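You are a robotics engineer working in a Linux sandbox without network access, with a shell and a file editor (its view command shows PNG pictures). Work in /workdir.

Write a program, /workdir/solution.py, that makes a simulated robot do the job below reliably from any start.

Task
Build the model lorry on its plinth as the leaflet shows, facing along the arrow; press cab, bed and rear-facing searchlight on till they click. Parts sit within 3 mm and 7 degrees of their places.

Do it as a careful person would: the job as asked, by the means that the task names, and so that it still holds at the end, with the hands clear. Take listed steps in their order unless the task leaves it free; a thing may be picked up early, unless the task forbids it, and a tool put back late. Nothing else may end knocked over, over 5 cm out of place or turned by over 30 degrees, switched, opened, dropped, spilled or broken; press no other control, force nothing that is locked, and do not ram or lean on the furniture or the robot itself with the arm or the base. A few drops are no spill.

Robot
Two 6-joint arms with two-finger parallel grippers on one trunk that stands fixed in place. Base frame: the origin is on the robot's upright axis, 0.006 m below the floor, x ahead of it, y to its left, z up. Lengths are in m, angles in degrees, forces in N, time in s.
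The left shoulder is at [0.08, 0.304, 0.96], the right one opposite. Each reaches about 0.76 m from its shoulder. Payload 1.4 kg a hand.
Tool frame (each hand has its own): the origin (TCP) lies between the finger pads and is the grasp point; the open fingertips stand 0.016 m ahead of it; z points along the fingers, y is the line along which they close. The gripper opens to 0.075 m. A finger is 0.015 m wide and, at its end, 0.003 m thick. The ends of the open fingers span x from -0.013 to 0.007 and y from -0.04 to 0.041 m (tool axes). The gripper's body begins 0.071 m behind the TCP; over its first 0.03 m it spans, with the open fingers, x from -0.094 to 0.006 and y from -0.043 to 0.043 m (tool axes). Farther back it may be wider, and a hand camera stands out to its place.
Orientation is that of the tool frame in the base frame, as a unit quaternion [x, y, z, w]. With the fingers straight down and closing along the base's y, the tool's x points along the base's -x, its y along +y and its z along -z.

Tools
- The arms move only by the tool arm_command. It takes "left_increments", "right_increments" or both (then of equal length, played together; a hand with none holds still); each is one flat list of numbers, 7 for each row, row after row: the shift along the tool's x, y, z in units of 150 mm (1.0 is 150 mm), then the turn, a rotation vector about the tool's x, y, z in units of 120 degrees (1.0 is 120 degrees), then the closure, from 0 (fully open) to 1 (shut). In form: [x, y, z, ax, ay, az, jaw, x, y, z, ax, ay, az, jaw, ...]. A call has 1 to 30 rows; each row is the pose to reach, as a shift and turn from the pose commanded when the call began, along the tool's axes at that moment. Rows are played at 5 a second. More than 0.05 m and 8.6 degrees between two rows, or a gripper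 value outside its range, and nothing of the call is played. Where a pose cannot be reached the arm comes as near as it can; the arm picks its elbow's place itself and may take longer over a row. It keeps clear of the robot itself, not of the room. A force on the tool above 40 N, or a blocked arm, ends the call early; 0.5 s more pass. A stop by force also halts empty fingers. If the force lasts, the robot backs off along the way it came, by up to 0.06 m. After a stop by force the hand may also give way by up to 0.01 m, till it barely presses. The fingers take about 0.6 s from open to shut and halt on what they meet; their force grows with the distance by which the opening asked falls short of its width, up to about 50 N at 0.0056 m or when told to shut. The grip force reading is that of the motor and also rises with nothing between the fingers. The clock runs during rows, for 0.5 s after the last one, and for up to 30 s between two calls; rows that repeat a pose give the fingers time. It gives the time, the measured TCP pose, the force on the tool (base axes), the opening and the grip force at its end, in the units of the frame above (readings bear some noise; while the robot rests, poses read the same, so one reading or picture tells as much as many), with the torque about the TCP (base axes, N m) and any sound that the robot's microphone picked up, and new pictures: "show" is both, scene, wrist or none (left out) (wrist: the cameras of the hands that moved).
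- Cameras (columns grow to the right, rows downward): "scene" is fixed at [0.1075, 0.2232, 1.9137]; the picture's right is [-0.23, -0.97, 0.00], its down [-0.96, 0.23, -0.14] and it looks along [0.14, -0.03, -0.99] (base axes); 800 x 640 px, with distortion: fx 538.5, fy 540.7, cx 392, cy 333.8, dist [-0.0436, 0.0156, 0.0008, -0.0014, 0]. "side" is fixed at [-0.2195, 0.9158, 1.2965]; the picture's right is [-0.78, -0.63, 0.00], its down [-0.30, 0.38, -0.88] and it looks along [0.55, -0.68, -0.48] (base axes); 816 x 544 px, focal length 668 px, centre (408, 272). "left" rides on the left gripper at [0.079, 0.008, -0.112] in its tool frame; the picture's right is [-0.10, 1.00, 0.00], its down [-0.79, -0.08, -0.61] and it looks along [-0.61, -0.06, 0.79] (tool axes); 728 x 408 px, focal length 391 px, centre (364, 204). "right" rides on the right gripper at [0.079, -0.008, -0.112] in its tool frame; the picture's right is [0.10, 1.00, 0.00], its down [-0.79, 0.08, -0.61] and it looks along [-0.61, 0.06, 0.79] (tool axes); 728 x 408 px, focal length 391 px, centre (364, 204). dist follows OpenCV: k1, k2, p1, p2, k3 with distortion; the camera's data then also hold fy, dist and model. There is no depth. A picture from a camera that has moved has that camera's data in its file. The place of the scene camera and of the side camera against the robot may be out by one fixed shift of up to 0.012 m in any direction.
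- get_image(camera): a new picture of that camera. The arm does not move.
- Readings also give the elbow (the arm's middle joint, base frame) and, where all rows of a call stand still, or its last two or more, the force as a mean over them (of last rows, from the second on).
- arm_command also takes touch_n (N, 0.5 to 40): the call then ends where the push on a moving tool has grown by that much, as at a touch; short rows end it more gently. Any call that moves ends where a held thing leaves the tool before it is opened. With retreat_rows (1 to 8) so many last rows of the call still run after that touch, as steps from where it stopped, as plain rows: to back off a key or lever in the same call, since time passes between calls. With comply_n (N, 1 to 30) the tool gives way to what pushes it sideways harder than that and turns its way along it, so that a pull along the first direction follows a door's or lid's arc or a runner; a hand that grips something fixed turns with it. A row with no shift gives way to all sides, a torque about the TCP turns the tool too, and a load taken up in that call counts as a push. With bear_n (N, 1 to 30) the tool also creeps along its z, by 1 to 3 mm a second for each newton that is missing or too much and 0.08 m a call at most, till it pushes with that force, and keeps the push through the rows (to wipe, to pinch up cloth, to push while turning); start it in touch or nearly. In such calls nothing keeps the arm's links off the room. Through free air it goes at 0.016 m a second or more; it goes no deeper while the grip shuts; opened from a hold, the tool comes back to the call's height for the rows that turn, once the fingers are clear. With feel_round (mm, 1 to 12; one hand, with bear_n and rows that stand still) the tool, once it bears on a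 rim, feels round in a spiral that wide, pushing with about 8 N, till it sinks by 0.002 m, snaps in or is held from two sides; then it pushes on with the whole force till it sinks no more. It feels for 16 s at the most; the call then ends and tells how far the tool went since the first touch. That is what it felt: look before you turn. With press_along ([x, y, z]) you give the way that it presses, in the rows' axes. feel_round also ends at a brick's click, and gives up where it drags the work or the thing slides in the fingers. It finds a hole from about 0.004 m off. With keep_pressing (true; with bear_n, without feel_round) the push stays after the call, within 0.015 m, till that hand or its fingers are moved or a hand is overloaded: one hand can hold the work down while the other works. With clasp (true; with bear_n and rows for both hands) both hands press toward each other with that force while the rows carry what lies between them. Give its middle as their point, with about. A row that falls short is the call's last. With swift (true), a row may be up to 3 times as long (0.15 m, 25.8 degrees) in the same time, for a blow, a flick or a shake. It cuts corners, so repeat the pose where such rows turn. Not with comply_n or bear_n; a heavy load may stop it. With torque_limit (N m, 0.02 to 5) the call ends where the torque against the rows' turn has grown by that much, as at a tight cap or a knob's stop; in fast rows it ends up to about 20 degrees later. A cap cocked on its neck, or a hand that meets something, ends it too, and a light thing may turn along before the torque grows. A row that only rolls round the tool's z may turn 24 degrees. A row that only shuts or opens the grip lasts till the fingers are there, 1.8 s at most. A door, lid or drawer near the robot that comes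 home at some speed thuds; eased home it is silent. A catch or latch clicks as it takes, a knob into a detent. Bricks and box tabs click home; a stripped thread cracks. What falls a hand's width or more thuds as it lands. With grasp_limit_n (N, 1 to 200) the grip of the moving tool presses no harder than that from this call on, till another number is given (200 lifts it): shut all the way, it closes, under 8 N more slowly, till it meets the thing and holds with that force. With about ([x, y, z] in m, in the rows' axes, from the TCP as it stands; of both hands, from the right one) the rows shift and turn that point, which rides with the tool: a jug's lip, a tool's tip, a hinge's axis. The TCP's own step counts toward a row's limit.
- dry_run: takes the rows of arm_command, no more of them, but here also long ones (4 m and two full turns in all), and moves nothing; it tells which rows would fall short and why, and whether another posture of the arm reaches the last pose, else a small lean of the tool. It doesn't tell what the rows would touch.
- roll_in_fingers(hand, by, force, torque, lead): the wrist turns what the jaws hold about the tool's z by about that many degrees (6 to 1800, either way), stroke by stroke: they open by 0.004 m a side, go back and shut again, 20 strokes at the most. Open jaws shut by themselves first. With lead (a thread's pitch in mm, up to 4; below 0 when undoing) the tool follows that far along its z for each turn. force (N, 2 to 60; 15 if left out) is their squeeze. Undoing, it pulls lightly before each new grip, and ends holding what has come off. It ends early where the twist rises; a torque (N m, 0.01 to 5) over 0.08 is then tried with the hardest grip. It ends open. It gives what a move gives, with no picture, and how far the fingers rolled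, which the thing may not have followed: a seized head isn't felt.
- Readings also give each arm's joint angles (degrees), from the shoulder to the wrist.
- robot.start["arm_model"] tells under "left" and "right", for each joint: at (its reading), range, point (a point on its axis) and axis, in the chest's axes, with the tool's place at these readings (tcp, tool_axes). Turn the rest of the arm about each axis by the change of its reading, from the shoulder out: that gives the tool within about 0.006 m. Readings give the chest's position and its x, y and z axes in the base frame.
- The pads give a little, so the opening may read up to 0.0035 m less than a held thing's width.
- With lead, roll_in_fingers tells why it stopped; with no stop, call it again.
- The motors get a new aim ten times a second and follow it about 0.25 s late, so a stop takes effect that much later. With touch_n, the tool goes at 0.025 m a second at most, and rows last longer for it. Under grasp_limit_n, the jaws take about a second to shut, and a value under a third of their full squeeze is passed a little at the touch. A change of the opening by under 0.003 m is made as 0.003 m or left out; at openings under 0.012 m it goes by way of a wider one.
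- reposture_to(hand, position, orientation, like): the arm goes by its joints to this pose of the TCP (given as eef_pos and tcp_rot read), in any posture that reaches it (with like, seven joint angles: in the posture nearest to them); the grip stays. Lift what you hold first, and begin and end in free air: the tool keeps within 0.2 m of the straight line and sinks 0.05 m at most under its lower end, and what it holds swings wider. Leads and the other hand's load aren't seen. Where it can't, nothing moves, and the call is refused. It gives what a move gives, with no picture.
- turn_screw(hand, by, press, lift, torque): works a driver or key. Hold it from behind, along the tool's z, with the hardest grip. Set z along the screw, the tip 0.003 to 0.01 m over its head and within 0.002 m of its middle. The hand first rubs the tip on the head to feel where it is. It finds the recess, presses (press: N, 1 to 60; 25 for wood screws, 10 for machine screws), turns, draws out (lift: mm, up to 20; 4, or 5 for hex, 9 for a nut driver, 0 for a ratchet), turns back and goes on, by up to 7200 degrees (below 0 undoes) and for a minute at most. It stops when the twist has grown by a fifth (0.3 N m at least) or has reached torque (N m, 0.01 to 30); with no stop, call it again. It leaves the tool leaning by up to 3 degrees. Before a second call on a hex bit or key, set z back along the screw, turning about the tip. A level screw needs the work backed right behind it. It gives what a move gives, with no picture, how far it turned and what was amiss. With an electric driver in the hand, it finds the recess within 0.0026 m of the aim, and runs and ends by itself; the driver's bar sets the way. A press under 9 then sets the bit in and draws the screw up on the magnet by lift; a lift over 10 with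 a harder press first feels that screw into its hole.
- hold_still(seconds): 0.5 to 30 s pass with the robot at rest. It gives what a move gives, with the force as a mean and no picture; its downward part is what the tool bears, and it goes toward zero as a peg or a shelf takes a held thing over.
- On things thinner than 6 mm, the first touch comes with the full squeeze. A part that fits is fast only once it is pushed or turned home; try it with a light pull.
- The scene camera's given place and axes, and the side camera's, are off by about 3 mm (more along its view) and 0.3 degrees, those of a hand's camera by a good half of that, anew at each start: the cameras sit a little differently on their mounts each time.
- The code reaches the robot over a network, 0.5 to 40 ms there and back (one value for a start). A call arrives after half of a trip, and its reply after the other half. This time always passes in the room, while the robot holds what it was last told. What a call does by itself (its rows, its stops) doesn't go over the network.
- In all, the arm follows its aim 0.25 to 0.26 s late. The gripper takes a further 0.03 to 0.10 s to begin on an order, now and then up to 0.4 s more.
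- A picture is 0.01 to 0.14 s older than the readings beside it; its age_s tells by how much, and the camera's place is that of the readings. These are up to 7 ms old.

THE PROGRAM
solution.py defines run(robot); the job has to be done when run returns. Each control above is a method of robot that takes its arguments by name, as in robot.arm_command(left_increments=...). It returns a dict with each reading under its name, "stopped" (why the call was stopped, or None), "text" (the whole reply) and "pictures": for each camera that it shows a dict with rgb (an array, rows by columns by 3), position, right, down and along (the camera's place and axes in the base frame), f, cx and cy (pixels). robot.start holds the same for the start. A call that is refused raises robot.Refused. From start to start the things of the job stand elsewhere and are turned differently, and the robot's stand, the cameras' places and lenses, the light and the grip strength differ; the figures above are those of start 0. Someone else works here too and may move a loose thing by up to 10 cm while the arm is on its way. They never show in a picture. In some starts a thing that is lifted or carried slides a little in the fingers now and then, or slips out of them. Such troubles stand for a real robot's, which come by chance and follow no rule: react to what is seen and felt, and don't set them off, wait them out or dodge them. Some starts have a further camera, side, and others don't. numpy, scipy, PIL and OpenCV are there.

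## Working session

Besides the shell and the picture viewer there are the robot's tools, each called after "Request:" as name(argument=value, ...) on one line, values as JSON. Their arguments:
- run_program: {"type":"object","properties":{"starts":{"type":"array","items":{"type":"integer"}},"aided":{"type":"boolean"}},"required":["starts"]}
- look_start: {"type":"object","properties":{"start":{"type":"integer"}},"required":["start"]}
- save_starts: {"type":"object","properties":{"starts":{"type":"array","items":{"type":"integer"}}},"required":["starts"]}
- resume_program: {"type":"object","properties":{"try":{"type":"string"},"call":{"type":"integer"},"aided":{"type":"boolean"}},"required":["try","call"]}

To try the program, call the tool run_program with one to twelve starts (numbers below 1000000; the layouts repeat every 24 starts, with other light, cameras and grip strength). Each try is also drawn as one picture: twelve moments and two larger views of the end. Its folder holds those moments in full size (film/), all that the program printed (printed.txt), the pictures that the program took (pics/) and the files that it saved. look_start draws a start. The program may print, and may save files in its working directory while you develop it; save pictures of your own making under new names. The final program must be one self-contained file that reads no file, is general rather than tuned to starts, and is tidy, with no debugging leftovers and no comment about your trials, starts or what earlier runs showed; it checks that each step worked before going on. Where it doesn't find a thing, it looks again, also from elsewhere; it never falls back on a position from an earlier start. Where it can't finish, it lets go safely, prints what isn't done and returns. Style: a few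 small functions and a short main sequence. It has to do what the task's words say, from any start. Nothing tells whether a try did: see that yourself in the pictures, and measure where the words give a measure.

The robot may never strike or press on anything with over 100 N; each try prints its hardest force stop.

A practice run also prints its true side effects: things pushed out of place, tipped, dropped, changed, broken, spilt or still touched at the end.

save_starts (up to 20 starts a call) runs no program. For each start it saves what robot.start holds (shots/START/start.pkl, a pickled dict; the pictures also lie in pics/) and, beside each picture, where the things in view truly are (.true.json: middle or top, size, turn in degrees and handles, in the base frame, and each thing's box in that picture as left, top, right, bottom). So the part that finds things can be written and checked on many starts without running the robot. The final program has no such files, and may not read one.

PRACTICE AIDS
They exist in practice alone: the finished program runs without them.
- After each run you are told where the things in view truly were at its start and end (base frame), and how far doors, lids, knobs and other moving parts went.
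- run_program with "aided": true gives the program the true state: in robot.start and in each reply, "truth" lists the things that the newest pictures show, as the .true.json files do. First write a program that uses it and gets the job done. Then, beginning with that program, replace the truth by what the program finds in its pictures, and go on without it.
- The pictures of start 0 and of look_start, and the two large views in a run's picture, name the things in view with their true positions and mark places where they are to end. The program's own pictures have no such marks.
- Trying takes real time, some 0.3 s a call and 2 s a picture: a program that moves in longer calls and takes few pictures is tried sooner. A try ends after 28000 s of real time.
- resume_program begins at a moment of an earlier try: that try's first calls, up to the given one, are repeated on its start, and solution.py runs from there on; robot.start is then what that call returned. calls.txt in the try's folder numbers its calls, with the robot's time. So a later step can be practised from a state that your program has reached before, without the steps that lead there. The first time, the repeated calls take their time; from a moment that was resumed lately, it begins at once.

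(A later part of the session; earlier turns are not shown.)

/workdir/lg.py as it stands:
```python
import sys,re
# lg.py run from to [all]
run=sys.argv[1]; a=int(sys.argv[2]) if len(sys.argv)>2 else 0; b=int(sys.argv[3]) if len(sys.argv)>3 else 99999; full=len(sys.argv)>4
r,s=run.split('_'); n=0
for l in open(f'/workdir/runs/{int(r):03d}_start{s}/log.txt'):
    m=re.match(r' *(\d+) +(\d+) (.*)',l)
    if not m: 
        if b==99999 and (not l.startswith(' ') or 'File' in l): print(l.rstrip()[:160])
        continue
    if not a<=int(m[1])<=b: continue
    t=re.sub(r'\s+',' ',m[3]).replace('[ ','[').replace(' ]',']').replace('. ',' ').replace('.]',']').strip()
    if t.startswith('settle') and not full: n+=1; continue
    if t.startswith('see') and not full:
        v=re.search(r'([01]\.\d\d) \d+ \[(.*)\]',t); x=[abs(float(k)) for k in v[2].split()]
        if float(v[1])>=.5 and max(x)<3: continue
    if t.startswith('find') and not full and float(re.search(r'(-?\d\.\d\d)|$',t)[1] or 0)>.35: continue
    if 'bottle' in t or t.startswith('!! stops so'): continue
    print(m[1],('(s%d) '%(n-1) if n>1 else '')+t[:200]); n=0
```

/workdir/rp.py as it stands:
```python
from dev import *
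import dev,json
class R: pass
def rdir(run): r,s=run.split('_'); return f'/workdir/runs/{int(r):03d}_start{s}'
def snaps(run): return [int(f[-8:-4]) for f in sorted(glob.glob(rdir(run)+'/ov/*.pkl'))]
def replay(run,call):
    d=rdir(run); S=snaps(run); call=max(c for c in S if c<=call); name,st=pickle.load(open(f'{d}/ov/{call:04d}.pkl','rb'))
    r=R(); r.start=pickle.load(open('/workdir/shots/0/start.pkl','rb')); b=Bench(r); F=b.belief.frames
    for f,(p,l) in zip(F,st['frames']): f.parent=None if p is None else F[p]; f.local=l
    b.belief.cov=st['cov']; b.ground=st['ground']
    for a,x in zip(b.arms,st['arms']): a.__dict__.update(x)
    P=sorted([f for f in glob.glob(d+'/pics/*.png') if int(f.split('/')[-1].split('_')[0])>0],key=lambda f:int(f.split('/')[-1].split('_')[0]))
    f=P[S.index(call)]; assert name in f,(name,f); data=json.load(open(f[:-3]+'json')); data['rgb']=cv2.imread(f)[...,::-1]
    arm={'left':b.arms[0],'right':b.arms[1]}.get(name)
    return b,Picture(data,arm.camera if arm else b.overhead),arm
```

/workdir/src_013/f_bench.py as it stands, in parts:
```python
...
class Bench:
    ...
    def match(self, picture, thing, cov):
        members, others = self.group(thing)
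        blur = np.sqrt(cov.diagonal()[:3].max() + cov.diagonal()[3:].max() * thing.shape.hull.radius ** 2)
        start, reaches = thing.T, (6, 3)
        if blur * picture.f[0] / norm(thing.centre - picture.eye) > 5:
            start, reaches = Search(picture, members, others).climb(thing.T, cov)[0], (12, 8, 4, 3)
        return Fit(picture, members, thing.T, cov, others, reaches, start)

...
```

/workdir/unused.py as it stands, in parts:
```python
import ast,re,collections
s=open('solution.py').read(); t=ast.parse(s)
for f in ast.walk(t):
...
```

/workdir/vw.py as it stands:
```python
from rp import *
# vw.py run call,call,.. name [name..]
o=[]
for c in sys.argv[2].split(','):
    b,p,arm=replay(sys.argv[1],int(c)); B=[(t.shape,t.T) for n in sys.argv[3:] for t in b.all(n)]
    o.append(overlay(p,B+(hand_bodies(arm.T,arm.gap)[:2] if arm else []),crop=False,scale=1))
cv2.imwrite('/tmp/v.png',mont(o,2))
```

```bash
cd /workdir && cat src/c_vision.py src/d_frames.py
```

```text
# ---------------------------------------------------------------- seeing

class Picture:
    """An image with the table scaled to white, and the pose T of its camera."""

    def __init__(self, data, frame=None):
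        axes = np.array([data["right"], data["down"], data["along"]]).T
        self.given, self.frame = pose(Rotation.from_matrix(axes).as_matrix(), 1000 * np.array(data["position"])), frame
        self.f = np.array([data["f"], data.get("fy", data["f"])])
        self.centre = np.array([data["cx"], data["cy"]]) - 0.5
        self.dist = np.array(data.get("dist", np.zeros(5)), float)
        rgb = np.asarray(data["rgb"], np.float32)
        few = cv2.blur(rgb, (5, 5))[::6, ::6].reshape(-1, 3)
        pale = few[few.min(1) >= 0.86 * few.max(1)]
        pale = pale[np.argsort(pale.sum(1))] if len(pale) > 100 else few[np.argsort(few.sum(1))]
        pale = pale[pale.sum(1) >= 0.75 * pale[int(0.93 * len(pale))].sum()]
        self.rgb = rgb / np.maximum(np.median(pale, 0), 1)

    @property
    def T(self):
        return self.frame.T if self.frame else self.given

    @property
    def eye(self):
        return self.T[:3, 3]

    def taken_from(self, T):
        """The same camera at another pose."""
        other = copy.copy(self)
        other.given, other.frame = T, None
        return other

    def distort(self, p):
        k1, k2, p1, p2, k3 = self.dist
        x, y, r2 = p[..., 0], p[..., 1], (p * p).sum(-1)
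        gain = 1 + r2 * (k1 + r2 * (k2 + r2 * k3))
        return np.stack([x * gain + 2 * p1 * x * y + p2 * (r2 + 2 * x * x),
                         y * gain + 2 * p2 * x * y + p1 * (r2 + 2 * y * y)], -1)

    def project(self, points):
        p = apply(inv(self.T), points)
        p = p[..., :2] / np.maximum(p[..., 2:], 1)
        return (self.distort(p) if self.dist.any() else p) * self.f + self.centre

    def rays(self, pixels):
        p = seen = (np.asarray(pixels, float) - self.centre) / self.f
        for _ in range(4 * self.dist.any()):
            p = p + seen - self.distort(p)
        rays = np.concatenate([p, np.ones_like(p[..., :1])], -1) @ self.T[:3, :3].T
        return rays / norm(rays, axis=-1, keepdims=True)

    def inside(self, pixels, margin=4):
        return ((pixels > margin) & (pixels < np.array(self.rgb.shape[1::-1]) - 1 - margin)).all(-1)

    def sample(self, pixels):
        return cv2.remap(self.rgb, pixels.astype(np.float32), None, cv2.INTER_CUBIC, borderMode=cv2.BORDER_REPLICATE)


def tone(rgb):
    """Brightness and two hues, scaled so that one material varies by about 1 in each."""
    r, g, b = np.moveaxis(np.log(np.maximum(rgb, 0) + 0.1), -1, 0)
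    return np.stack([(r + g + b) / 0.9, (r - g) / 0.09, (r + g - 2 * b) / 0.28], -1).astype(np.float32)


def likeness(a, b):
    d = (a - b) ** 2
    return 16 / (4 + d[..., 0] + d[..., 1] + d[..., 2]) ** 2


class Search:
    """Matches the colours of a thing against a picture in which the other bodies are known, leaving out the leaflet's print."""

    def __init__(self, picture, members, others):
        self.picture, self.members, self.others = picture, members, others
        self.size = members[0][0].hull.radius
        self.step, self.yaws = self.spacing()
        height, width = picture.rgb.shape[:2]
        grid = np.stack(np.meshgrid(np.arange(1.5, width, 4), np.arange(1.5, height, 4)), -1)
        depth, colour, which = cast(others, picture.eye, picture.rays(grid).reshape(-1, 3))
        depth[np.isin(which, [k for k, (shape, _) in enumerate(others) if shape is LEAFLET.shape])] = 0
        known = np.c_[tone(colour), np.minimum(depth, 1e4)].reshape(*grid.shape[:2], 4).astype(np.float32)
        known = cv2.resize(known, (width, height), interpolation=cv2.INTER_NEAREST)
        tones = tone(cv2.blur(picture.rgb, (3, 3)))
        self.layers = tones, likeness(tones, known[..., :3]), known[..., 3].copy()

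    def spacing(self):
        """The distance between the places to try, and the turns to try at each."""
        return max(5, self.size / 14), np.linspace(0, 360, int(max(18, self.size / 4)), endpoint=False)

    def sight(self, points):
        """Column, row and distance of points."""
        return np.r_[self.picture.project(points).T, [norm(points - self.picture.eye, axis=1)]]

    def at(self, sights):
        """The tones seen there, how well the known bodies explain them, and whether the view is free."""
        u, v, distance = sights.astype(np.float32)
        seen, explained, depth = (cv2.remap(layer, u, v, cv2.INTER_NEAREST) for layer in self.layers)
        return seen, explained, depth > distance

    def pattern(self, T, count):
        """Points on the thing and on a rim around it, its tones there, and weights that are negative on the rim."""
        bodies, eye = [(shape, T @ local) for shape, local in self.members], self.picture.eye
        corners = np.concatenate([apply(B, shape.hull.points) for shape, B in bodies]) - eye
        ahead = corners.mean(0) / norm(corners.mean(0))
        flat = corners / (corners @ ahead)[:, None] - ahead
        axes = np.linalg.svd(flat - flat.mean(0), full_matrices=False)[2][:2]
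        low, high = (flat @ axes.T).min(0), (flat @ axes.T).max(0)
        step = np.sqrt(np.prod(high - low) / count)
        rim = max(1.5, 0.14 * np.sqrt(count))
        grid = np.stack(np.meshgrid(*[np.arange(a - rim * step, b + rim * step, step) for a, b in zip(low, high)]), -1)
        grid += np.random.default_rng(0).uniform(-0.35, 0.35, grid.shape) * step
        rays = (ahead + grid @ axes).reshape(-1, 3)
        rays /= norm(rays, axis=1)[:, None]
        depth, colour, which = cast(bodies, eye, rays)
        away, nearest = distance_transform_edt(which.reshape(grid.shape[:2]) < 0, return_indices=True)
        keep = away.ravel() <= rim
        nearest, on = np.ravel_multi_index(tuple(nearest), away.shape).ravel()[keep], which[keep] >= 0
        tones = tone(colour[nearest])
        contrast = 1.05 - likeness(tones, tone(TABLE))
        return eye + rays[keep] * depth[nearest, None], tones, np.where(on, 0.6 / contrast[on].sum(), -0.4 / contrast[~on].sum())

    def sights(self, points, T, steps):
        points = np.r_[points, T[None, :3, 3]]
        here = self.sight(points)
        slide = np.stack([self.sight(points + axis) - here for axis in (X, Y, Z)], -1)
        motion = np.dstack([slide, np.cross(points - T[:3, 3], slide), here[..., None]])
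        motion = (motion[:, :-1] - motion[:, -1:]).transpose(0, 2, 1)
        return np.c_[steps, np.ones(len(steps))] @ motion + self.sight(T[:3, 3] + steps[:, :3])[..., None]

    def scores(self, pattern, T, steps):
        """How well the pattern matches after each step; about 0 for no match, 1 at best."""
        points, tones, weights = pattern
        seen, explained, visible = self.at(self.sights(points, T, steps))
        return ((likeness(seen, tones) - explained) * visible) @ weights

    def polish(self, T, doubt=lying(2, 4)):
        fit = Fit(self.picture, self.members, T, doubt, self.others)
        return fit.T, (0.4 + 0.6 * fit.score) * self.scores(self.pattern(fit.T, 900), fit.T, np.zeros((1, 6)))[0]

    def climb(self, T, cov, tries=500):
        """The best pose within the uncertainty, and its score."""
        pattern, random = self.pattern(T, 260), np.random.default_rng(0)
        root = np.linalg.cholesky(cov + 1e-10 * np.eye(6)).T
        best = np.zeros((1, 6))
        for width in (1.2, 0.5, 0.25, 0.1):
            trials = np.r_[best, best[random.integers(len(best), size=tries)] + width * random.normal(size=(tries, 6))]
            scores = self.scores(pattern, T, trials @ root)
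            order = np.argsort(0.002 * (trials ** 2).sum(1) - scores)
            best = trials[order[:8]]
        return nudged(T, best[0] @ root), scores[order[0]]

    def sweep(self, rest, spots, count):
        """The likeliest poses of a thing that lies as `rest` on one of the spots, turned any way."""
        tile = 0.45 * norm(spots.mean(0) - self.picture.eye)
        tiles = np.unique(((spots - spots.mean(0)) / tile).round(), axis=0, return_inverse=True)[1].ravel()
        found = []
        for some, yaw in itertools.product((spots[tiles == k] for k in range(tiles.max() + 1)), self.yaws):
            T = shift(*some.mean(0)) @ turn(Z, yaw) @ rest
            scores = self.scores(self.pattern(T, max(70, self.size)), T, np.c_[some - some.mean(0), 0 * some])
            found += [(scores[k], yaw, some[k]) for k in np.argsort(-scores)[:12] if scores[k] > 0.05]
        kept = []
        for _, yaw, spot in sorted(found, key=lambda f: -f[0]):
            same_place = [abs((yaw - a + 180) % 360 - 180) for a, s in kept if norm(spot - s) < self.size]
            if len(same_place) < 5 and min(same_place, default=180) > 50:
                kept.append((yaw, spot))
            if len(kept) == count:
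                break
        return [shift(*spot) @ turn(Z, yaw) @ rest for yaw, spot in kept]


class LeafletSearch(Search):
    """Matches the leaflet by how dark its print is in each square of the page."""

    def spacing(self):
        return 10, range(-60, 61, 3)

    def pattern(self, T, _):
        ink = np.array([list(row) for row in LEAFLET_INK.split()], float)
        squares = [(286.4 - 21.2 * row, 199.5 - 21 * column, 0) for row, column in np.ndindex(ink.shape)]
        return apply(T, squares), (ink - ink.mean()).ravel()

    def scores(self, pattern, T, steps):
        points, ink = pattern
        seen, _, visible = self.at(self.sights(points, T, steps))
        light = seen[..., 0] * visible
        light -= visible * (light.sum(1) / (visible.sum(1) + 1e-3))[:, None]
        return -light @ ink / (norm(light, axis=1) + 2) / norm(ink)

    def polish(self, T):
        T, score = self.climb(T, lying(4, 2), 100)
        return T, score ** 2


def outline(picture, bodies, others, most=700):
    """Points on the bodies' visible edges, the normals in the picture and the colours on either side."""
    edges = []
    for shape, T in bodies:
        front = shape.sides @ np.r_[apply(inv(T), picture.eye), 1] > 0
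        sharp = (shape.sides[:, 0, :3] * shape.sides[:, 1, :3]).sum(1) < 0.5
        edges.append(apply(T, shape.edges[(front[:, 0] != front[:, 1]) | (front[:, 0] & sharp)]))
    edges = np.concatenate(edges)
    ends = edges - picture.eye
    ends /= norm(ends, axis=2, keepdims=True)
    run = np.r_[0, np.cumsum(norm(ends[:, 1] - ends[:, 0], axis=1) * picture.f[0] + 1e-9)]
    at = np.interp(np.arange(0.5, run[-1], max(1.5, run[-1] / most / 3)), run, np.arange(len(run)))
    along = np.diff(edges[at.astype(int)], axis=1)[:, 0]
    points = edges[at.astype(int), 0] + along * (at % 1)[:, None]
    pixels = picture.project(points)
    keep = picture.inside(pixels)
    reach = norm(points[keep] - picture.eye, axis=1)
    keep[keep] = cast(bodies + others, picture.eye, (points[keep] - picture.eye) / reach[:, None])[0] > reach - 0.4
    points, pixels, along = points[keep], pixels[keep], along[keep]
    tangent = picture.project(points + 0.1 * along / norm(along, axis=1)[:, None]) - pixels
    normal = tangent[:, ::-1] * (1, -1) / (norm(tangent, axis=1)[:, None] + 1e-12)
    beside = np.concatenate([pixels - 1.2 * normal, pixels + 1.2 * normal])
    colours = cast(bodies + others, picture.eye, picture.rays(beside))[1].reshape(2, -1, 3)
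    keep = norm(tone(colours[0]) - tone(colours[1]), axis=1) > 0.7
    return points[keep], normal[keep], colours[:, keep]


def edge_scores(picture, pixels, normal, colours, reach):
    """How well each place along the normals matches the expected edge, and the exact offsets of the peaks."""
    steps = np.arange(-reach - 2, reach + 3)
    line = pixels[:, None] + steps[:, None] * normal[:, None]
    aside = (normal[:, ::-1] * (1, -1))[:, None]
    seen = sum(picture.sample(line + k * aside) for k in (-1, 0, 1)) / 3
    colours = colours * np.clip(np.median(seen.mean((1, 2)) / colours.mean((0, 2))), 0.55, 1.1)
    change = colours[1] - colours[0]
    size = norm(change, axis=1)[:, None]
    slope = np.einsum("nkc,nc->nk", seen[:, 2:] - seen[:, :-2], change / size)
    a, b, c = slope[:, :-2], slope[:, 1:-1], slope[:, 2:]
    tones = tone(seen)
    match = [0.15 + 0.85 * likeness(t, tone(k)[:, None]) for t, k in zip((tones[:, :-4], tones[:, 4:]), colours)]
    score = np.clip((b - 0.015) / (0.35 * size + 0.03), 0, 1) * match[0] * match[1] * ((b >= a) & (b > c))
    return score, steps[2:-2] + np.clip((c - a) / np.maximum(2 * (2 * b - a - c), 1e-6), -0.5, 0.5)


class Edges:
    """The edges of rigidly joined (shape, pose in T) members that a camera sees, and how a step of T moves them."""

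    def __init__(self, picture, members, T, others, most=700):
        self.points, self.normal, self.colours = outline(picture, [(s, T @ local) for s, local in members], list(others), most)
        self.pixels = picture.project(self.points)
        slide = np.stack([((picture.project(self.points + 0.1 * axis) - self.pixels) * self.normal).sum(1) * 10 for axis in (X, Y, Z)], 1)
        self.motion = np.c_[slide, np.cross(self.points - T[:3, 3], slide)]
        self.worth = np.clip((norm(tone(self.colours[0]) - tone(self.colours[1]), axis=1) - 0.7) / 2, 0.1, 1)


class Fit:
    """Refines the pose T of members from their edges in a picture; the score is the share of them that it finds."""
    TRIALS = np.random.default_rng(1).normal(size=(1500, 6)) * np.linspace(0, 1.6, 1500)[:, None] ** 0.5

    def __init__(self, picture, members, guess, cov, others):
        self.T, self.cov, self.score, self.count = guess, cov, 0.0, 0
        self.info, self.prior = np.zeros((6, 6)), np.linalg.inv(cov)
        for _ in range(4):
            edges = Edges(picture, members, self.T, others)
            J, strayed = edges.motion, between(guess, self.T)
            if len(J) < 12:
                self.score = 0.0
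                return
            reach = int(np.clip(4 * np.sqrt(np.percentile(((J @ cov) * J).sum(1), 90)) + 2, 3, 45))
            score, offset = edge_scores(picture, edges.pixels, edges.normal, edges.colours, reach)
            some = slice(None, None, len(J) // 250 + 1)
            step = self.explore(J[some], score[some], edges.worth[some], strayed) if reach > 4 else np.zeros(6)
            step = self.descend(J, score, offset, edges.worth, step, strayed)
            if np.mean((J @ step) ** 2) < 0.64:
                break

    def explore(self, J, score, worth, strayed):
        """The best of many trial steps, each drawn toward the edges near it."""
        reach, rows, prior = score.shape[1] // 2 + 8, np.arange(len(J)), 0.001 * self.prior
        score = np.pad(np.minimum(2 * score, 1), ((0, 0), (8, 8))).astype(np.float32)
        places, squares = np.arange(-reach, reach + 1, dtype=np.float32), (J[:, :, None] * J[:, None]).reshape(-1, 36)

        def index(steps):
            return rows, np.clip(np.rint(steps @ J.T).astype(int) + reach, 0, 2 * reach)

        def ranked(steps):
            return steps[np.argsort((((steps + strayed) @ prior) * (steps + strayed)).sum(1) - votes[index(steps)].sum(1))]

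        best, settled = np.zeros(6), 0
        for widest in (max(reach / 5 - 1.5, 1.5), 1.5):
            steps = best + self.TRIALS @ np.linalg.cholesky(np.linalg.inv(self.prior + settled)).T
            for width in np.geomspace(widest, 1, 4):
                kernel, spring = np.exp(-0.5 * ((places - places[:, None]) / width) ** 2), 2 * width ** 2 * prior
                votes = score @ kernel + 1e-6
                votes, target = np.minimum(votes, 1) * worth[:, None] / worth.sum(), (score * places) @ kernel / votes
                steps = ranked(steps)[:40]
                for _ in range(2):
                    at = index(steps)
                    pull = (votes[at] * target[at]) @ J - spring @ strayed
                    steps = np.linalg.solve((votes[at] @ squares).reshape(-1, 6, 6) + spring, pull[..., None])[..., 0]
            best = ranked(np.r_[steps, [best]])[0]
            settled = 2 * (votes[index(best)] @ squares).reshape(6, 6)
        return best

    def descend(self, J, score, offset, worth, step, strayed):
        rows = np.arange(len(J))
        for width in np.geomspace(1.6, 0.8, 6):
            miss = offset - (J @ step)[:, None]
            vote = score / (1 + (miss / width) ** 2) ** 2
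            best = vote.argmax(1)
            weight = vote[rows, best] * min(1, 100 / len(J))
            self.info = (J.T * weight) @ J
            self.cov = np.linalg.inv(self.info + self.prior)
            step = self.cov @ ((J.T * weight) @ offset[rows, best] - self.prior @ strayed)
        self.T, self.count = nudged(self.T, step), worth.sum()
        self.score = np.average(np.minimum(3 * (score / (1 + (miss / 1.2) ** 4)).max(1), 1), weights=worth)
        return step


# ---------------------------------------------------------------- what is known, and how well

class Belief:
    """One Kalman filter over the poses of all things, the cameras' mounts and the arms' errors."""

    def __init__(self):
        self.cov, self.frames = np.zeros((0, 0)), []

    def add(self, cov):
        self.cov = block_diag(self.cov, cov)
        return slice(len(self.cov) - len(cov), len(self.cov))

    def fade(self, slot, kept, cov):
        self.cov[slot] *= kept
        self.cov[:, slot] *= kept
        self.cov[slot, slot] += cov

    def relative(self, frame, other):
        """How the errors move a frame as seen from another, and the covariance of that step."""
        H = frame.motion(frame.T[:3, 3]) - other.motion(frame.T[:3, 3])
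        return H, H @ self.cov @ H.T

    def absorb(self, H, info, pull, noise):
        gain = self.cov @ H.T @ np.linalg.inv(np.eye(len(H)) + info @ (H @ self.cov @ H.T + noise))
        self.cov -= gain @ info @ H @ self.cov
        self.cov = (self.cov + self.cov.T) / 2
        for frame in self.frames:
            frame.correct(gain @ pull)


class Frame:
    """An uncertain pose that rides on a parent frame."""

    def __init__(self, belief, parent, local, cov):
        self.belief, self.parent, self.local, self.slot = belief, parent, local, belief.add(cov)
        belief.frames.append(self)

    @property
    def carrier(self):
        return self.parent.T if self.parent else SAME

    @property
    def T(self):
        return self.carrier @ self.local

    def motion(self, pivot):
        H = self.parent.motion(pivot) if self.parent else np.zeros((6, len(self.belief.cov)))
        H[:, self.slot] += lever(pivot - self.T[:3, 3]) @ np.kron(np.eye(2), self.carrier[:3, :3])
        return H

    def correct(self, errors):
        self.local = nudged(self.local, errors[self.slot])

    def loosen(self, cov):
        self.belief.fade(self.slot, 1, cov)

    def attach(self, parent, T, cov):
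        self.parent, self.local = parent, inv(parent.T) @ T
        self.belief.fade(self.slot, 0, cov)


@contextlib.contextmanager
def supposing(places):
    """For the while, frames have these (parent, local pose) pairs."""
    kept = {frame: (frame.parent, frame.local) for frame in places}
    try:
        for frame, place in places.items():
            frame.parent, frame.local = place
        yield
    finally:
        for frame, place in kept.items():
            frame.parent, frame.local = place


class Thing(Frame):
    """A thing of some kind; it has no parent while its place is unknown."""

    def __init__(self, belief, kind):
        super().__init__(belief, None, kind.rests[0], np.zeros((6, 6)))
        self.kind, self.shape, self.name = kind, kind.shape, kind.name
        self.home, self.missed_at, self.astray, self.lost_at = None, [], False, np.array([450, 0])

    def lose(self):
        self.lost_at = self.lost_at if self.astray else self.centre[:2]
        self.local, self.parent, self.astray = self.T, None, True

    @property
    def centre(self):
        return apply(self.T, self.shape.hull.centre)

    @property
    def corners(self):
        return apply(self.T, self.shape.hull.points)

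    def like(self, T):
        """Of the poses that look the same as its own, the one that is turned most like T."""
        poses = self.T @ self.kind.twins
        return poses[np.einsum("nij,ij->n", poses[:, :3, :3], T[:3, :3]).argmax()]

    @property
    def rest(self):
        """The way of lying that is nearest to its pose."""
        return max(self.kind.rests, key=lambda rest: ((self.T @ self.kind.twins)[:, 2, :3] @ rest[2, :3]).max())
```

```bash
cd /workdir && python3 lg.py 39_14 754 790 all | cut -c1-170 | grep -v settle; python3 vw.py 39_14 766,769,785,836 cab; sed -n 1,171p src/b_parts.py | grep -n "def cab" -A22
```

```text
761 see l chassis 0.74 774 [0.6 -0.2 -0 0.1 -0 0]
761 see l bonnet 0.95 289 [0.1 -0.2 0.2 0.1 -0 -0.3]
761 see l chassis 0.76 780 [0 0.2 0 0 -0 0]
761 see l radiator 0.73 400 [-0.2 -0.1 -0.2 -0.1 -0.1 0.1]
764 gone cab 0.03
764 find s cab 0.56 0.31 0.20 [407.6 -241.9 762.2] [-1 0 0.1]
766 find r cab 0.56 0.29 0.18 [408.7 -242.5 761.8] [-1 0 0.1]
766 see r cab 0.80 441 [0.3 -0.7 -0.7 -0.3 -0.1 0]
766 PLAN cab 13.3 [('r', 59, 60)]
769 see r cab 0.99 372 [-2 3.2 0.7 0.1 -0.2 0.2]
770 see r cab 0.99 369 [0 0 0.3 -0.1 -0.1 0]
774 see r cab 0.88 498 [-0 -0.1 0.6 0.1 0.1 -0]
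776 gripped 57.5 59 [-0.1 0.3 0.4 0.2 0 0.4]
778 see r cab 0.87 433 [-0 0.2 -0.5 0.9 0.5 0.1]
784 see r cab 0.62 370 [-0 0.2 0 -0.1 0 -0]
784 see r chassis 0.70 163 [-0 1 0.5 0.1 -0.1 0.1]
785 see l chassis 0.78 610 [0 0.7 -0.5 0.2 0.1 -0.2]
785 see l cab 0.27 586 [0.1 -0.1 -0.9 -0.6 -0.2 0]
787 see r cab 0.66 383 [-0 0.1 -0.1 -0.1 0 0]
787 see r chassis 0.67 139 [0.5 0.1 0.2 -0 0 0.1]
788 see l chassis 0.75 573 [0.1 -0 -0.1 0 0 -0.1]
788 see l cab 0.28 561 [0.1 0.1 -0.6 -0.4 -0.2 -0]
99:def cab():
100-    solids = [rounded(both(23), both(29), (0, 62.2), 3.1, GREEN), rounded((-24.1, 27), both(29.5), (61.2, 66), 2.2, IRON),
101-              box(both(8.2), both(14.2), (-0.1, 0), SHADE)]
102-    for s in (1, -1):
103-        solids += [box((-10.2, 16.7), (s * 29, s * 29.2), (37.9, 57.3), GLASS), box((23, 23.2), (s * 1.5, s * 24.2), (40, 57), GLASS)]
104-        solids += [prism([(0, 10.5), (-2.9, 0), (2.9, 0)], both(0.2), RED, shift(3, s * 29, 20) @ turn(X, 90) @ turn(Z, a))
105-                   for a in range(0, 360, 72)]
106-    grips = pinches((0, 0, 36), Y, 59, 10) + pinches((-8, 0, 44), Y, 59, 7, 1) + pinches((1.5, 0, 56), X, 51.2, 8, 2)
107-    grips += pinches((-13, 0, 33), Z, 66.2, 7, 3)
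108-    return Kind("cab", solids, ((-1, 0, 0.07), Z, X, Y, -Y, -Z), grips=grips)
109-
110-
111-def bed():
112-    solids = [box(both(59.5), both(47.15), (11.5, 16.1), WOOD), box((54.1, 59.6), both(46.95), (16.1, 50), GREEN),
113-              box(both(52.5), both(23.3), (0, 11.5), BLACK), box(both(11.85, 23.65), both(11.85), (16.1, 32), GREEN),
114-              tenon(both(5, 23.65), both(5), (32, 40.4), 1.4, WOOD), lathe([(4, 16.1), (4, 32.5), (2.8, 34.5)], WOOD, shift(-18.55), 12)]
115-    posts = [(x, y) for x in ((46.05, 54.1), (-48.4, -40.5)) for y in ((34.45, 37.15), (43.4, 47.05))]
116-    posts += [((-59.5, -48.4), (34.3, 47.05)), ((-59.5, -57.15), (26.5, 34.3)), ((-50.85, -48.4), (26.5, 34.3))]
117-    solids += [box(x, s * np.array(y), (16.1, 32.15), BLACK) for x, y in posts for s in (1, -1)]
118-    grips = pinches((23.5, 0, 27), Y, 24, 7) + pinches((23.5, 0, 27), X, 24, 7) + pinches((0, 0, 5), Y, 47, 3, 2)
119-    grips += [grip for y in both(33) for grip in pinches((56.85, y, 43), X, 5.5, 4, 15)]
120-    return Kind("bed", solids, (Z, (0.16, 0, -1), -X, Y, -Y), grips=grips)
121-
```

View /tmp/v.png

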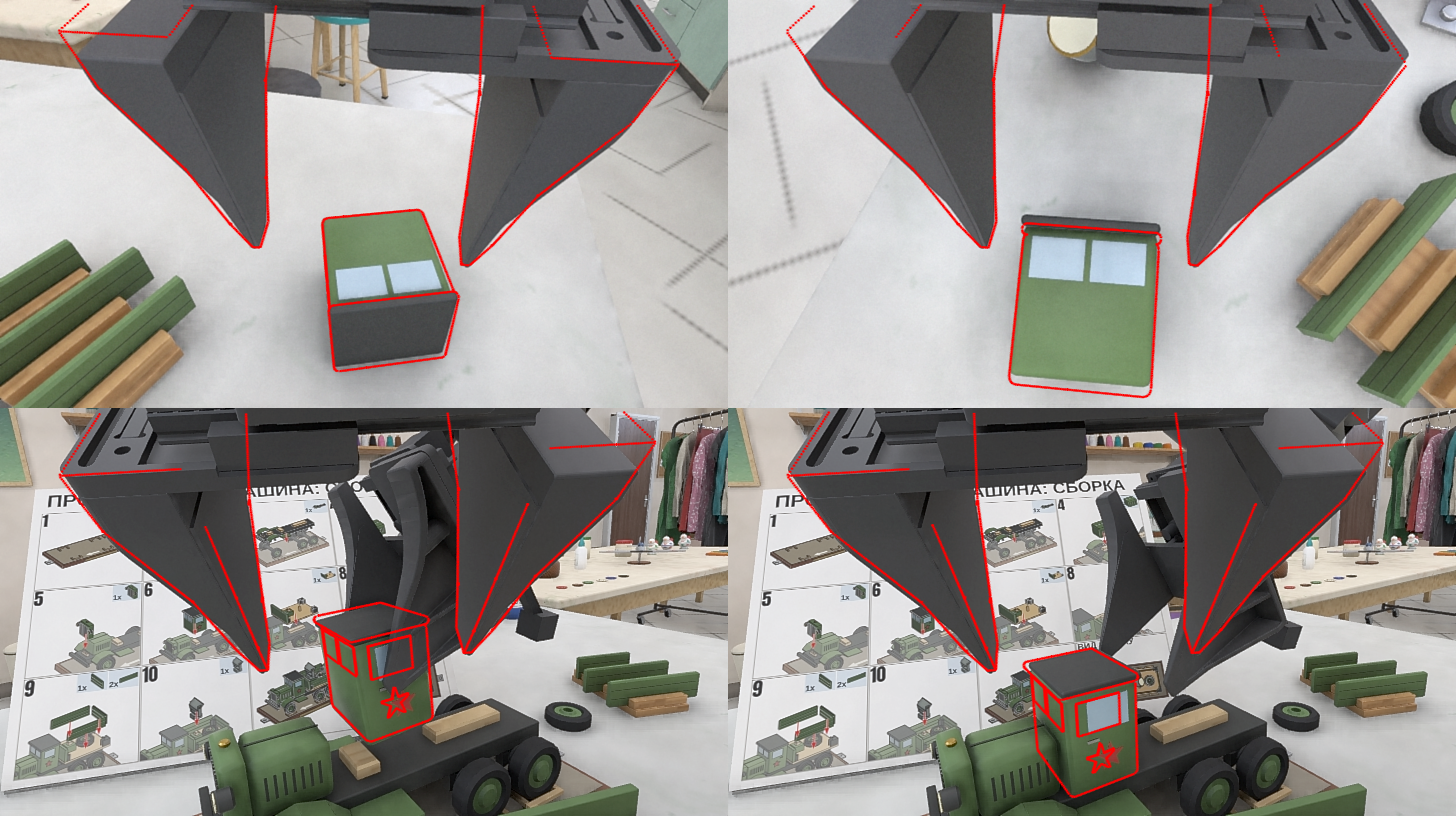

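```bash
cd /workdir && python3 vw.py 39_3 608,624,705,749 "side board" "tail board" "slotted block"; python3 lg.py 39_3 800 1030 | cut -c1-170 | grep -v "doubted" | head -90
```

```text
802 find l slotted block 0.30 0.13 0.11 [305.5 137.7 738.1] [-0 -0 1]
802 see l side board 0.54 69 [-11.4 33 1.2 7.1 2.7 0.1]
802 TROUBLE no way to bring the side board to its place
808 see l spare wheel 0.00 0 [0 0 0 0 0 0]
812 find l slotted block 0.31 0.22 0.11 [307.1 135.5 738.9] [0 0 1]
812 see l slotted block 0.41 603 [0 -0.1 -0.2 -0.2 -0 -0]
812 see l side board 0.63 192 [-1.7 1.4 -2.8 -9 -3.1 -0.2]
812 see l side board 0.62 213 [0.2 0.2 -0.5 -5.7 -1.9 0.1]
812 PLAN side board 19.0 [('l', 5, 20)]
816 see l side board 0.11 270 [0.1 0.6 -0.1 1.7 0.4 0.5]
816 TROUBLE the side board is not where it was
823 see l spare wheel 0.00 0 [0 0 0 0 0 0]
829 find l slotted block 0.33 0.19 0.14 [306.1 135.7 738.9] [-0 0 1]
829 see l side board 0.56 183 [-3.5 0.6 -1.4 -6.9 -2.3 -0.1]
829 see l side board 0.45 193 [0.3 -0.4 0.1 -0.3 -0 0.1]
829 see l tail board 0.79 131 [-3.3 1.1 -0.3 -8.7 -2.9 -0]
829 PLAN side board 17.7 [('l', 5, 10)]
832 see l slotted block 0.46 669 [0.5 -0.4 0.4 0.9 0.2 -0.1]
832 see l side board 0.30 261 [-0.3 0.2 0 0 0.1 -0.1]
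832 TROUBLE the side board is not where it was
839 see l spare wheel 0.00 0 [0 0 0 0 0 0]
843 find l slotted block 0.29 0.18 0.10 [306.9 135 738.6] [-0 -0 1]
843 find l slotted block 0.29 0.18 0.10 [306.9 135 738.6] [-0 -0 1]
843 see l side board 0.61 198 [0.4 1.3 -0.7 -4.2 -1.2 0.2]
843 see l side board 0.47 281 [-0.2 -0.6 0.2 2.4 0.8 0.1]
843 see l tail board 0.81 129 [-2.5 1.3 0.2 -7.1 -2.6 0.3]
843 PLAN side board 16.6 [('l', 5, 10)]
846 see l side board 0.29 316 [-1.1 0.2 0 -0.1 0.1 -0.5]
846 TROUBLE the side board is not where it was
852 see l spare wheel 0.00 0 [0 0 0 0 0 0]
856 find l slotted block 0.25 0.18 0.11 [306.2 134.4 738.6] [0 -0 1]
856 find l slotted block 0.25 0.18 0.11 [306.2 134.4 738.6] [0 -0 1]
856 see l slotted block 0.44 556 [0.3 -0.1 -0.1 -0.3 -0 0.1]
856 see l side board 0.63 194 [-1.7 1.4 -2.6 -8.9 -3.1 -0.2]
856 see l side board 0.61 214 [0.5 -0.8 0.6 3.9 1.3 0.2]
856 PLAN side board 22.3 [('l', 5, 0)]
859 see l slotted block 0.49 710 [-0 0.2 0 -0.2 0.1 -0]
862 see l side board 0.59 180 [-6.6 -3.5 -1.4 -0.3 0.9 -0.5]
881 (s17) TROUBLE the fingers do not get round the side board
897 find l slotted block 0.33 0.25 0.16 [307.5 130.7 738.8] [-0 -0 1]
897 see l slotted block 0.49 404 [0.1 -0.2 -0.1 -0.2 -0.1 -0.2]
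897 see l side board 0.70 119 [-0.6 0.9 -4.5 -4.5 -1.4 -0]
897 PLAN side board 20.9 [('l', 5, 10)]
902 see l side board 0.38 226 [-0.1 -0.8 0.2 -0.9 -0.2 -0]
907 (s4) see l slotted block 0.34 543 [-0.1 -0.1 0.3 -0.1 -0.1 -0]
907 see l side board 0.41 242 [0 -0.4 0.2 -1.2 -0.3 -0.1]
913 (s4) see l slotted block 0.04 491 [0.1 -0.1 -0.1 -0 -0 -0]
913 see l side board 0.01 233 [0 0 -0 -0 -0 -0]
913 TROUBLE the side board is not where it was
928 find l slotted block 0.35 0.24 0.17 [314.5 126.8 738.6] [0 0 1]
928 see l slotted block 0.48 399 [0 -0.2 -0.1 -0.3 -0.1 -0.1]
928 see l side board 0.74 126 [-1.1 5.8 -1.7 -0.7 1.2 -1.2]
928 PLAN side board 17.1 [('l', 5, 20)]
932 see l slotted block 0.45 582 [-0 -0 -0 -0.1 0.3 -0.3]
932 see l side board 0.45 187 [0.7 -4.2 -3.6 1.7 0.4 0.5]
934 see l slotted block 0.47 644 [0.1 0.5 0.1 -0.1 0.1 -0]
934 see l side board 0.29 185 [0.1 -0.1 -0.1 0.1 0 0.1]
934 TROUBLE the side board is not where it was
944 find l slotted block 0.30 0.19 0.11 [314.3 126.8 738.2] [-0 0 1]
944 find l slotted block 0.30 0.19 0.11 [314.3 126.8 738.2] [-0 0 1]
944 see l side board 0.40 182 [2.9 2.6 -1.2 -4.7 -1.3 1]
944 see l side board 0.73 238 [-0 -1.8 1.1 9.1 2.6 0.3]
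944 PLAN slotted block 35.5 [('r', 60, 50)]
951 (s1) see r slotted block 0.49 288 [-0.3 0.4 0.2 -0 0 -0]
956 (s2) gripped 59.0 60 [0 0.2 0.5 0.2 -0.1 -0]
959 !! stopped in row 6 (right hand): the held thing left the tool; the commanded pose is now the measured one
959 TROUBLE the right arm was stopped: stopped in row 6 (right hand): the held thing left the tool; the commanded pose is now the measured one
971 find s slotted block 0.29 0.25 0.12 [316 120.9 738.7] [-0 -0 1]
975 find l slotted block 0.21 0.21 0.10 [316.5 122 738.4] [0 0 1]
975 see l slotted block 0.44 514 [-0 -0 -0 0 0.1 0.1]
975 see l side board 0.34 248 [-0.3 1.4 -0.4 -4.3 -1.7 0.2]
975 see l side board 0.73 258 [-0.2 -2.2 1.2 10.7 4.4 0]
975 PLAN slotted block 37.0 [('r', 60, 50)]
980 see r slotted block 0.71 203 [-2 5.5 0.1 0.8 0.2 0.2]
996 (s8) gripped 59.4 60 [1.6 -0.5 1.2 -0.7 0.4 -0.3]
1001 see r slotted block 0.38 277 [0 -0 -0 0.1 -0.3 0]
1003 see r slotted block 0.31 279 [-0 -0 0.1 0.1 -0.4 0]
1007 (s3) see r slotted block 0.31 283 [-0.1 -0 0.1 0.1 -0.3 0]
1007 hover [0.7 -0.1 1.5 -0 0.3 -0.9]
1008 sunk [-0.1 -0.5 -0.8 -0.1 0.4 -0.9]
1009 see r slotted block 0.48 282 [-0 -0 0.2 0.1 -0.4 0]
1009 LOWERED slotted block 0 [-0 -0.5 -0.7 0 0.1 -0.9]
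1027 END cpu 1993
```

View /tmp/v.png

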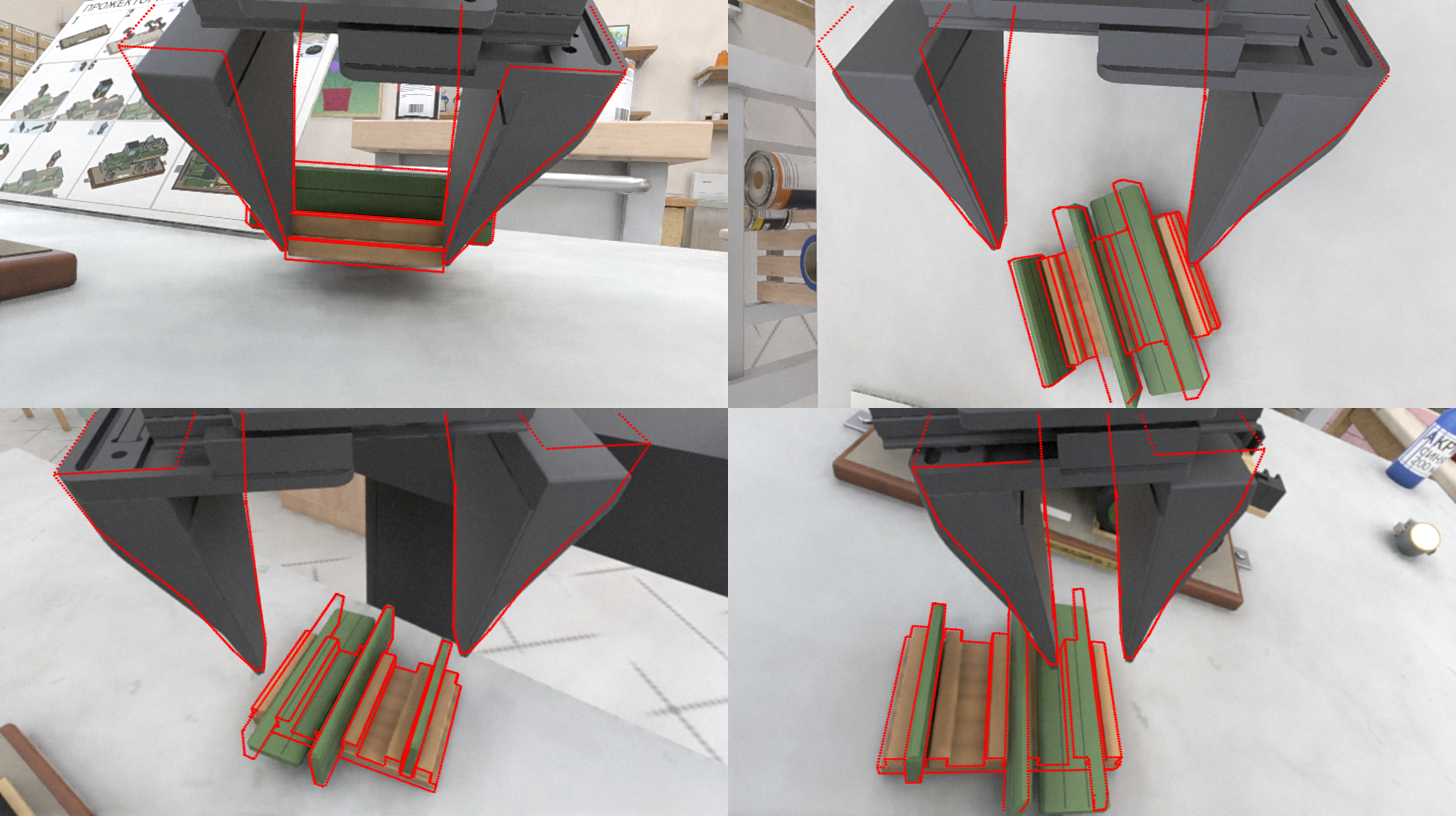

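```bash
cd /workdir && cat > t30.py <<'E'
import glob,re,collections,numpy as np
picks=collections.Counter(); slips=collections.defaultdict(list); sc=collections.defaultdict(list); low=collections.defaultdict(list)
for f in sorted(glob.glob('runs/0[23]*_start*/log.txt')):
    if int(f[5:8])<26: continue
    if 'exp_drop' in open(f.replace('log.txt','solution.py')).read() or 'DROP' in open(f).read(): continue
    held=None; side=None; last=None; n=0
    for l in open(f):
        m=re.match(r' *(\d+) +(\d+) (.*)',l)
        if not m: continue
        t=re.sub(r'\s+',' ',m[3]).strip()
        v=re.match(r'see ([lr]) ([a-z ]+) ([01]\.\d\d) (\d+)',t)
        if v:
            if held and v[2]==held:
                sc[held,v[1]==side].append((float(v[3]),int(v[4])))
                if float(v[3])<.42 and int(v[4])>=60 and v[1]==side: low[f[5:-8],held,g].append(float(v[3]))
            if not held: last=v
        if t.startswith('gripped') : 
            if not held: held,side=last[2],last[1]; picks[held]+=1; g=m[1]; gt=t
        if t.startswith(('PLACED','PLAN','SHIFT','find')): held=None
        if t.startswith('!!') and 'left the tool' in t: slips[held].append((f[5:-8],g,int(m[1])-int(g),t[14:21])); held=None
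print(picks)
for k,v in slips.items(): print(k,v)
for k,v in sorted(sc.items()):
    a=np.array(v); print(k,len(a),np.percentile(a[:,0],(1,5,25,50)).round(2),np.percentile(a[:,1],(1,5,50)))
for k,v in low.items(): print(k,len(v),min(v),max(v))
E
python3 t30.py; grep -n "def block" -A14 src/b_parts.py; grep -n "def pinches" -A14 src/b_parts.py
```

```text
Counter({'axle': 125, 'cab': 77, 'side board': 76, 'radiator': 64, 'bed': 59, 'searchlight': 54, 'chassis': 49, 'bonnet': 44, 'spare wheel': 41, 'slotted block': 40, 'tail board': 38})
slotted block [('039_start3', '606', 3, 'row 7 ('), ('039_start3', '956', 3, 'row 6 (')]
chassis [('039_start528005', '229', 3, 'row 10 ')]
bed [('039_start82', '587', 3, 'row 19 ')]
('axle', False) 701 [0.69 0.74 0.79 0.82] [123. 161. 246.]
('axle', True) 830 [0.7  0.76 0.85 0.9 ] [197.29 241.   288.  ]
('bed', False) 280 [0.52 0.56 0.65 0.71] [369.32 423.95 640.5 ]
('bed', True) 387 [0.55 0.58 0.64 0.67] [265.72 396.3  648.  ]
('bonnet', False) 227 [0.4  0.46 0.57 0.64] [122.52 134.6  334.  ]
('bonnet', True) 287 [0.52 0.62 0.68 0.72] [307.58 331.6  909.  ]
('cab', False) 332 [0.05 0.06 0.67 0.74] [190.  321.1 531.5]
('cab', True) 509 [0.01 0.21 0.57 0.68] [292.32 316.   414.  ]
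('chassis', False) 230 [0.61 0.65 0.71 0.74] [370.  510.2 699.5]
('chassis', True) 312 [0.55 0.63 0.79 0.84] [281.11 295.   379.5 ]
('radiator', False) 274 [0.41 0.5  0.65 0.72] [ 60.65  76.6  131.5 ]
('radiator', True) 435 [0.49 0.56 0.66 0.71] [158. 199. 300.]
('searchlight', False) 221 [0.35 0.42 0.49 0.54] [150.2 222.  306. ]
('searchlight', True) 325 [0.   0.31 0.53 0.61] [  0.  222.6 552. ]
('side board', False) 519 [0.5  0.59 0.71 0.79] [ 52.72  84.   160.  ]
('side board', True) 595 [0.49 0.61 0.72 0.81] [ 28. 102. 183.]
('slotted block', True) 211 [0.   0.3  0.42 0.52] [  0.  217.5 328. ]
('spare wheel', False) 223 [0.43 0.54 0.68 0.77] [ 64.22  75.   161.  ]
('spare wheel', True) 268 [0.05 0.41 0.66 0.84] [ 61.64 212.75 307.  ]
('tail board', False) 207 [0.57 0.69 0.81 0.87] [ 63.42  79.3  150.  ]
('tail board', True) 245 [0.45 0.5  0.67 0.77] [ 60.76  85.4  143.  ]
('030_start1010', 'slotted block', '741') 2 0.39 0.39
('030_start1010', 'searchlight', '1001') 1 0.35 0.35
('030_start1018', 'slotted block', '846') 1 0.38 0.38
('030_start1018', 'searchlight', '1231') 3 0.23 0.4
('030_start1018', 'slotted block', '1300') 1 0.37 0.37
('030_start1046', 'slotted block', '654') 5 0.37 0.41
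('030_start1046', 'slotted block', '958') 1 0.41 0.41
('030_start133', 'cab', '480') 1 0.39 0.39
('030_start133', 'slotted block', '775') 5 0.38 0.41
('030_start133', 'searchlight', '1024') 1 0.24 0.24
('030_start27', 'spare wheel', '628') 1 0.08 0.08
('030_start27', 'spare wheel', '713') 7 0.16 0.31
('030_start27', 'slotted block', '770') 5 0.24 0.39
('030_start27', 'side board', '832') 1 0.4 0.4
('030_start51', 'searchlight', '877') 1 0.38 0.38
('030_start52', 'radiator', '393') 1 0.38 0.38
('030_start7', 'slotted block', '746') 1 0.39 0.39
('037_start278', 'searchlight', '823') 4 0.36 0.4
('037_start634', 'slotted block', '579') 4 0.31 0.35
('037_start634', 'searchlight', '781') 2 0.39 0.41
('037_start634', 'slotted block', '865') 4 0.3 0.39
('037_start82', 'searchlight', '1043') 2 0.29 0.32
('037_start856', 'slotted block', '578') 1 0.38 0.38
('038_start312002', 'spare wheel', '605') 2 0.38 0.41
('038_start600006', 'slotted block', '615') 1 0.4 0.4
('038_start600006', 'searchlight', '871') 1 0.41 0.41
('038_start672008', 'searchlight', '769') 2 0.38 0.4
('038_start960017', 'cab', '412') 1 0.35 0.35
('039_start1010', 'spare wheel', '705') 2 0.4 0.41
('039_start1010', 'slotted block', '771') 2 0.37 0.38
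('039_start1010', 'searchlight', '976') 2 0.34 0.4
('039_start14', 'cab', '424') 48 0.01 0.23
('039_start14', 'cab', '903') 1 0.41 0.41
('039_start27', 'slotted block', '751') 6 0.39 0.41
('039_start3', 'slotted block', '674') 5 0.19 0.27
('039_start3', 'slotted block', '996') 3 0.31 0.38
('039_start82', 'searchlight', '1098') 4 0.0 0.37
150:def block():
151-    ribs = [box(both(30), (y + s * 3.45, y + s * 10.8), (8, 17.3), OAK) for y in (-36, 0, 36) for s in (1, -1)]
152-    grips = pinches((0, 0, 11), X, 60, 6)
153-    for y in both(45.5):
154-        grips += pinches((0, y, 8.5), X, 60, 2.5, 1) + pinches((0, y, 8.5), X, 60, 1.5, 8, (-49, -45, -41, 41, 45, 49))
155-    return Kind("slotted block", [box(both(30), both(50), (0, 8), OAK)] + ribs, grips=grips)
156-
157-
158-def rocked(degrees, pivot=-8):
159-    """How a board moves as it leans in a slot."""
160-    return shift(0, 0, pivot) @ turn(X, degrees) @ shift(0, 0, -pivot)
161-
162-
163-def bottle():
164-    return Kind("paint bottle", [lathe([(28, 0), (28, 100), (15, 120)], BLUE), lathe([(28.2, 25), (28.2, 80)], (1, 1.05, 1.2)),
40:def pinches(point, axis, width, depth, cost=0.0, leans=np.arange(-180, 180, 7.5)):
41-    """Grips that close along the axis, with the fingertips `depth` beyond the point."""
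42-    inward = X if axis[2] else -Z
43-    square = pose(np.c_[np.cross(axis, inward), axis, inward])
44-    return [Grip(shift(*point) @ turn(axis, lean) @ square @ side @ shift(1, 0, depth - 16), width, cost)
45-            for lean in leans for side in HALF_TURN]
46-
47-
48-def plinth():
49-    solids = [rounded(both(139.7), both(67.7), (-PLINTH_TOP, -0.2), 3.9, BROWN), box(both(134), both(62), (-0.2, 0), FELT),
50-              box((-5, 24.8), both(4.1, 44), (0, 0.1), WHITE), prism([(24.8, 33.8), (24.8, 54.2), (45.2, 44)], (0, 0.1), WHITE)]
51-    for x, s in itertools.product(AXLES, (1, -1)):
52-        solids += [box(both(16.7, x), (s * 50.1, s * 53.9), (0, 3.1), WOOD)]
53-        solids += [box((x + k * 12.9, x + k * 16.7), (s * 35.1, s * 50.1), (0, 3.1), WOOD) for k in (1, -1)]
54-    return Kind("plinth", solids)
```

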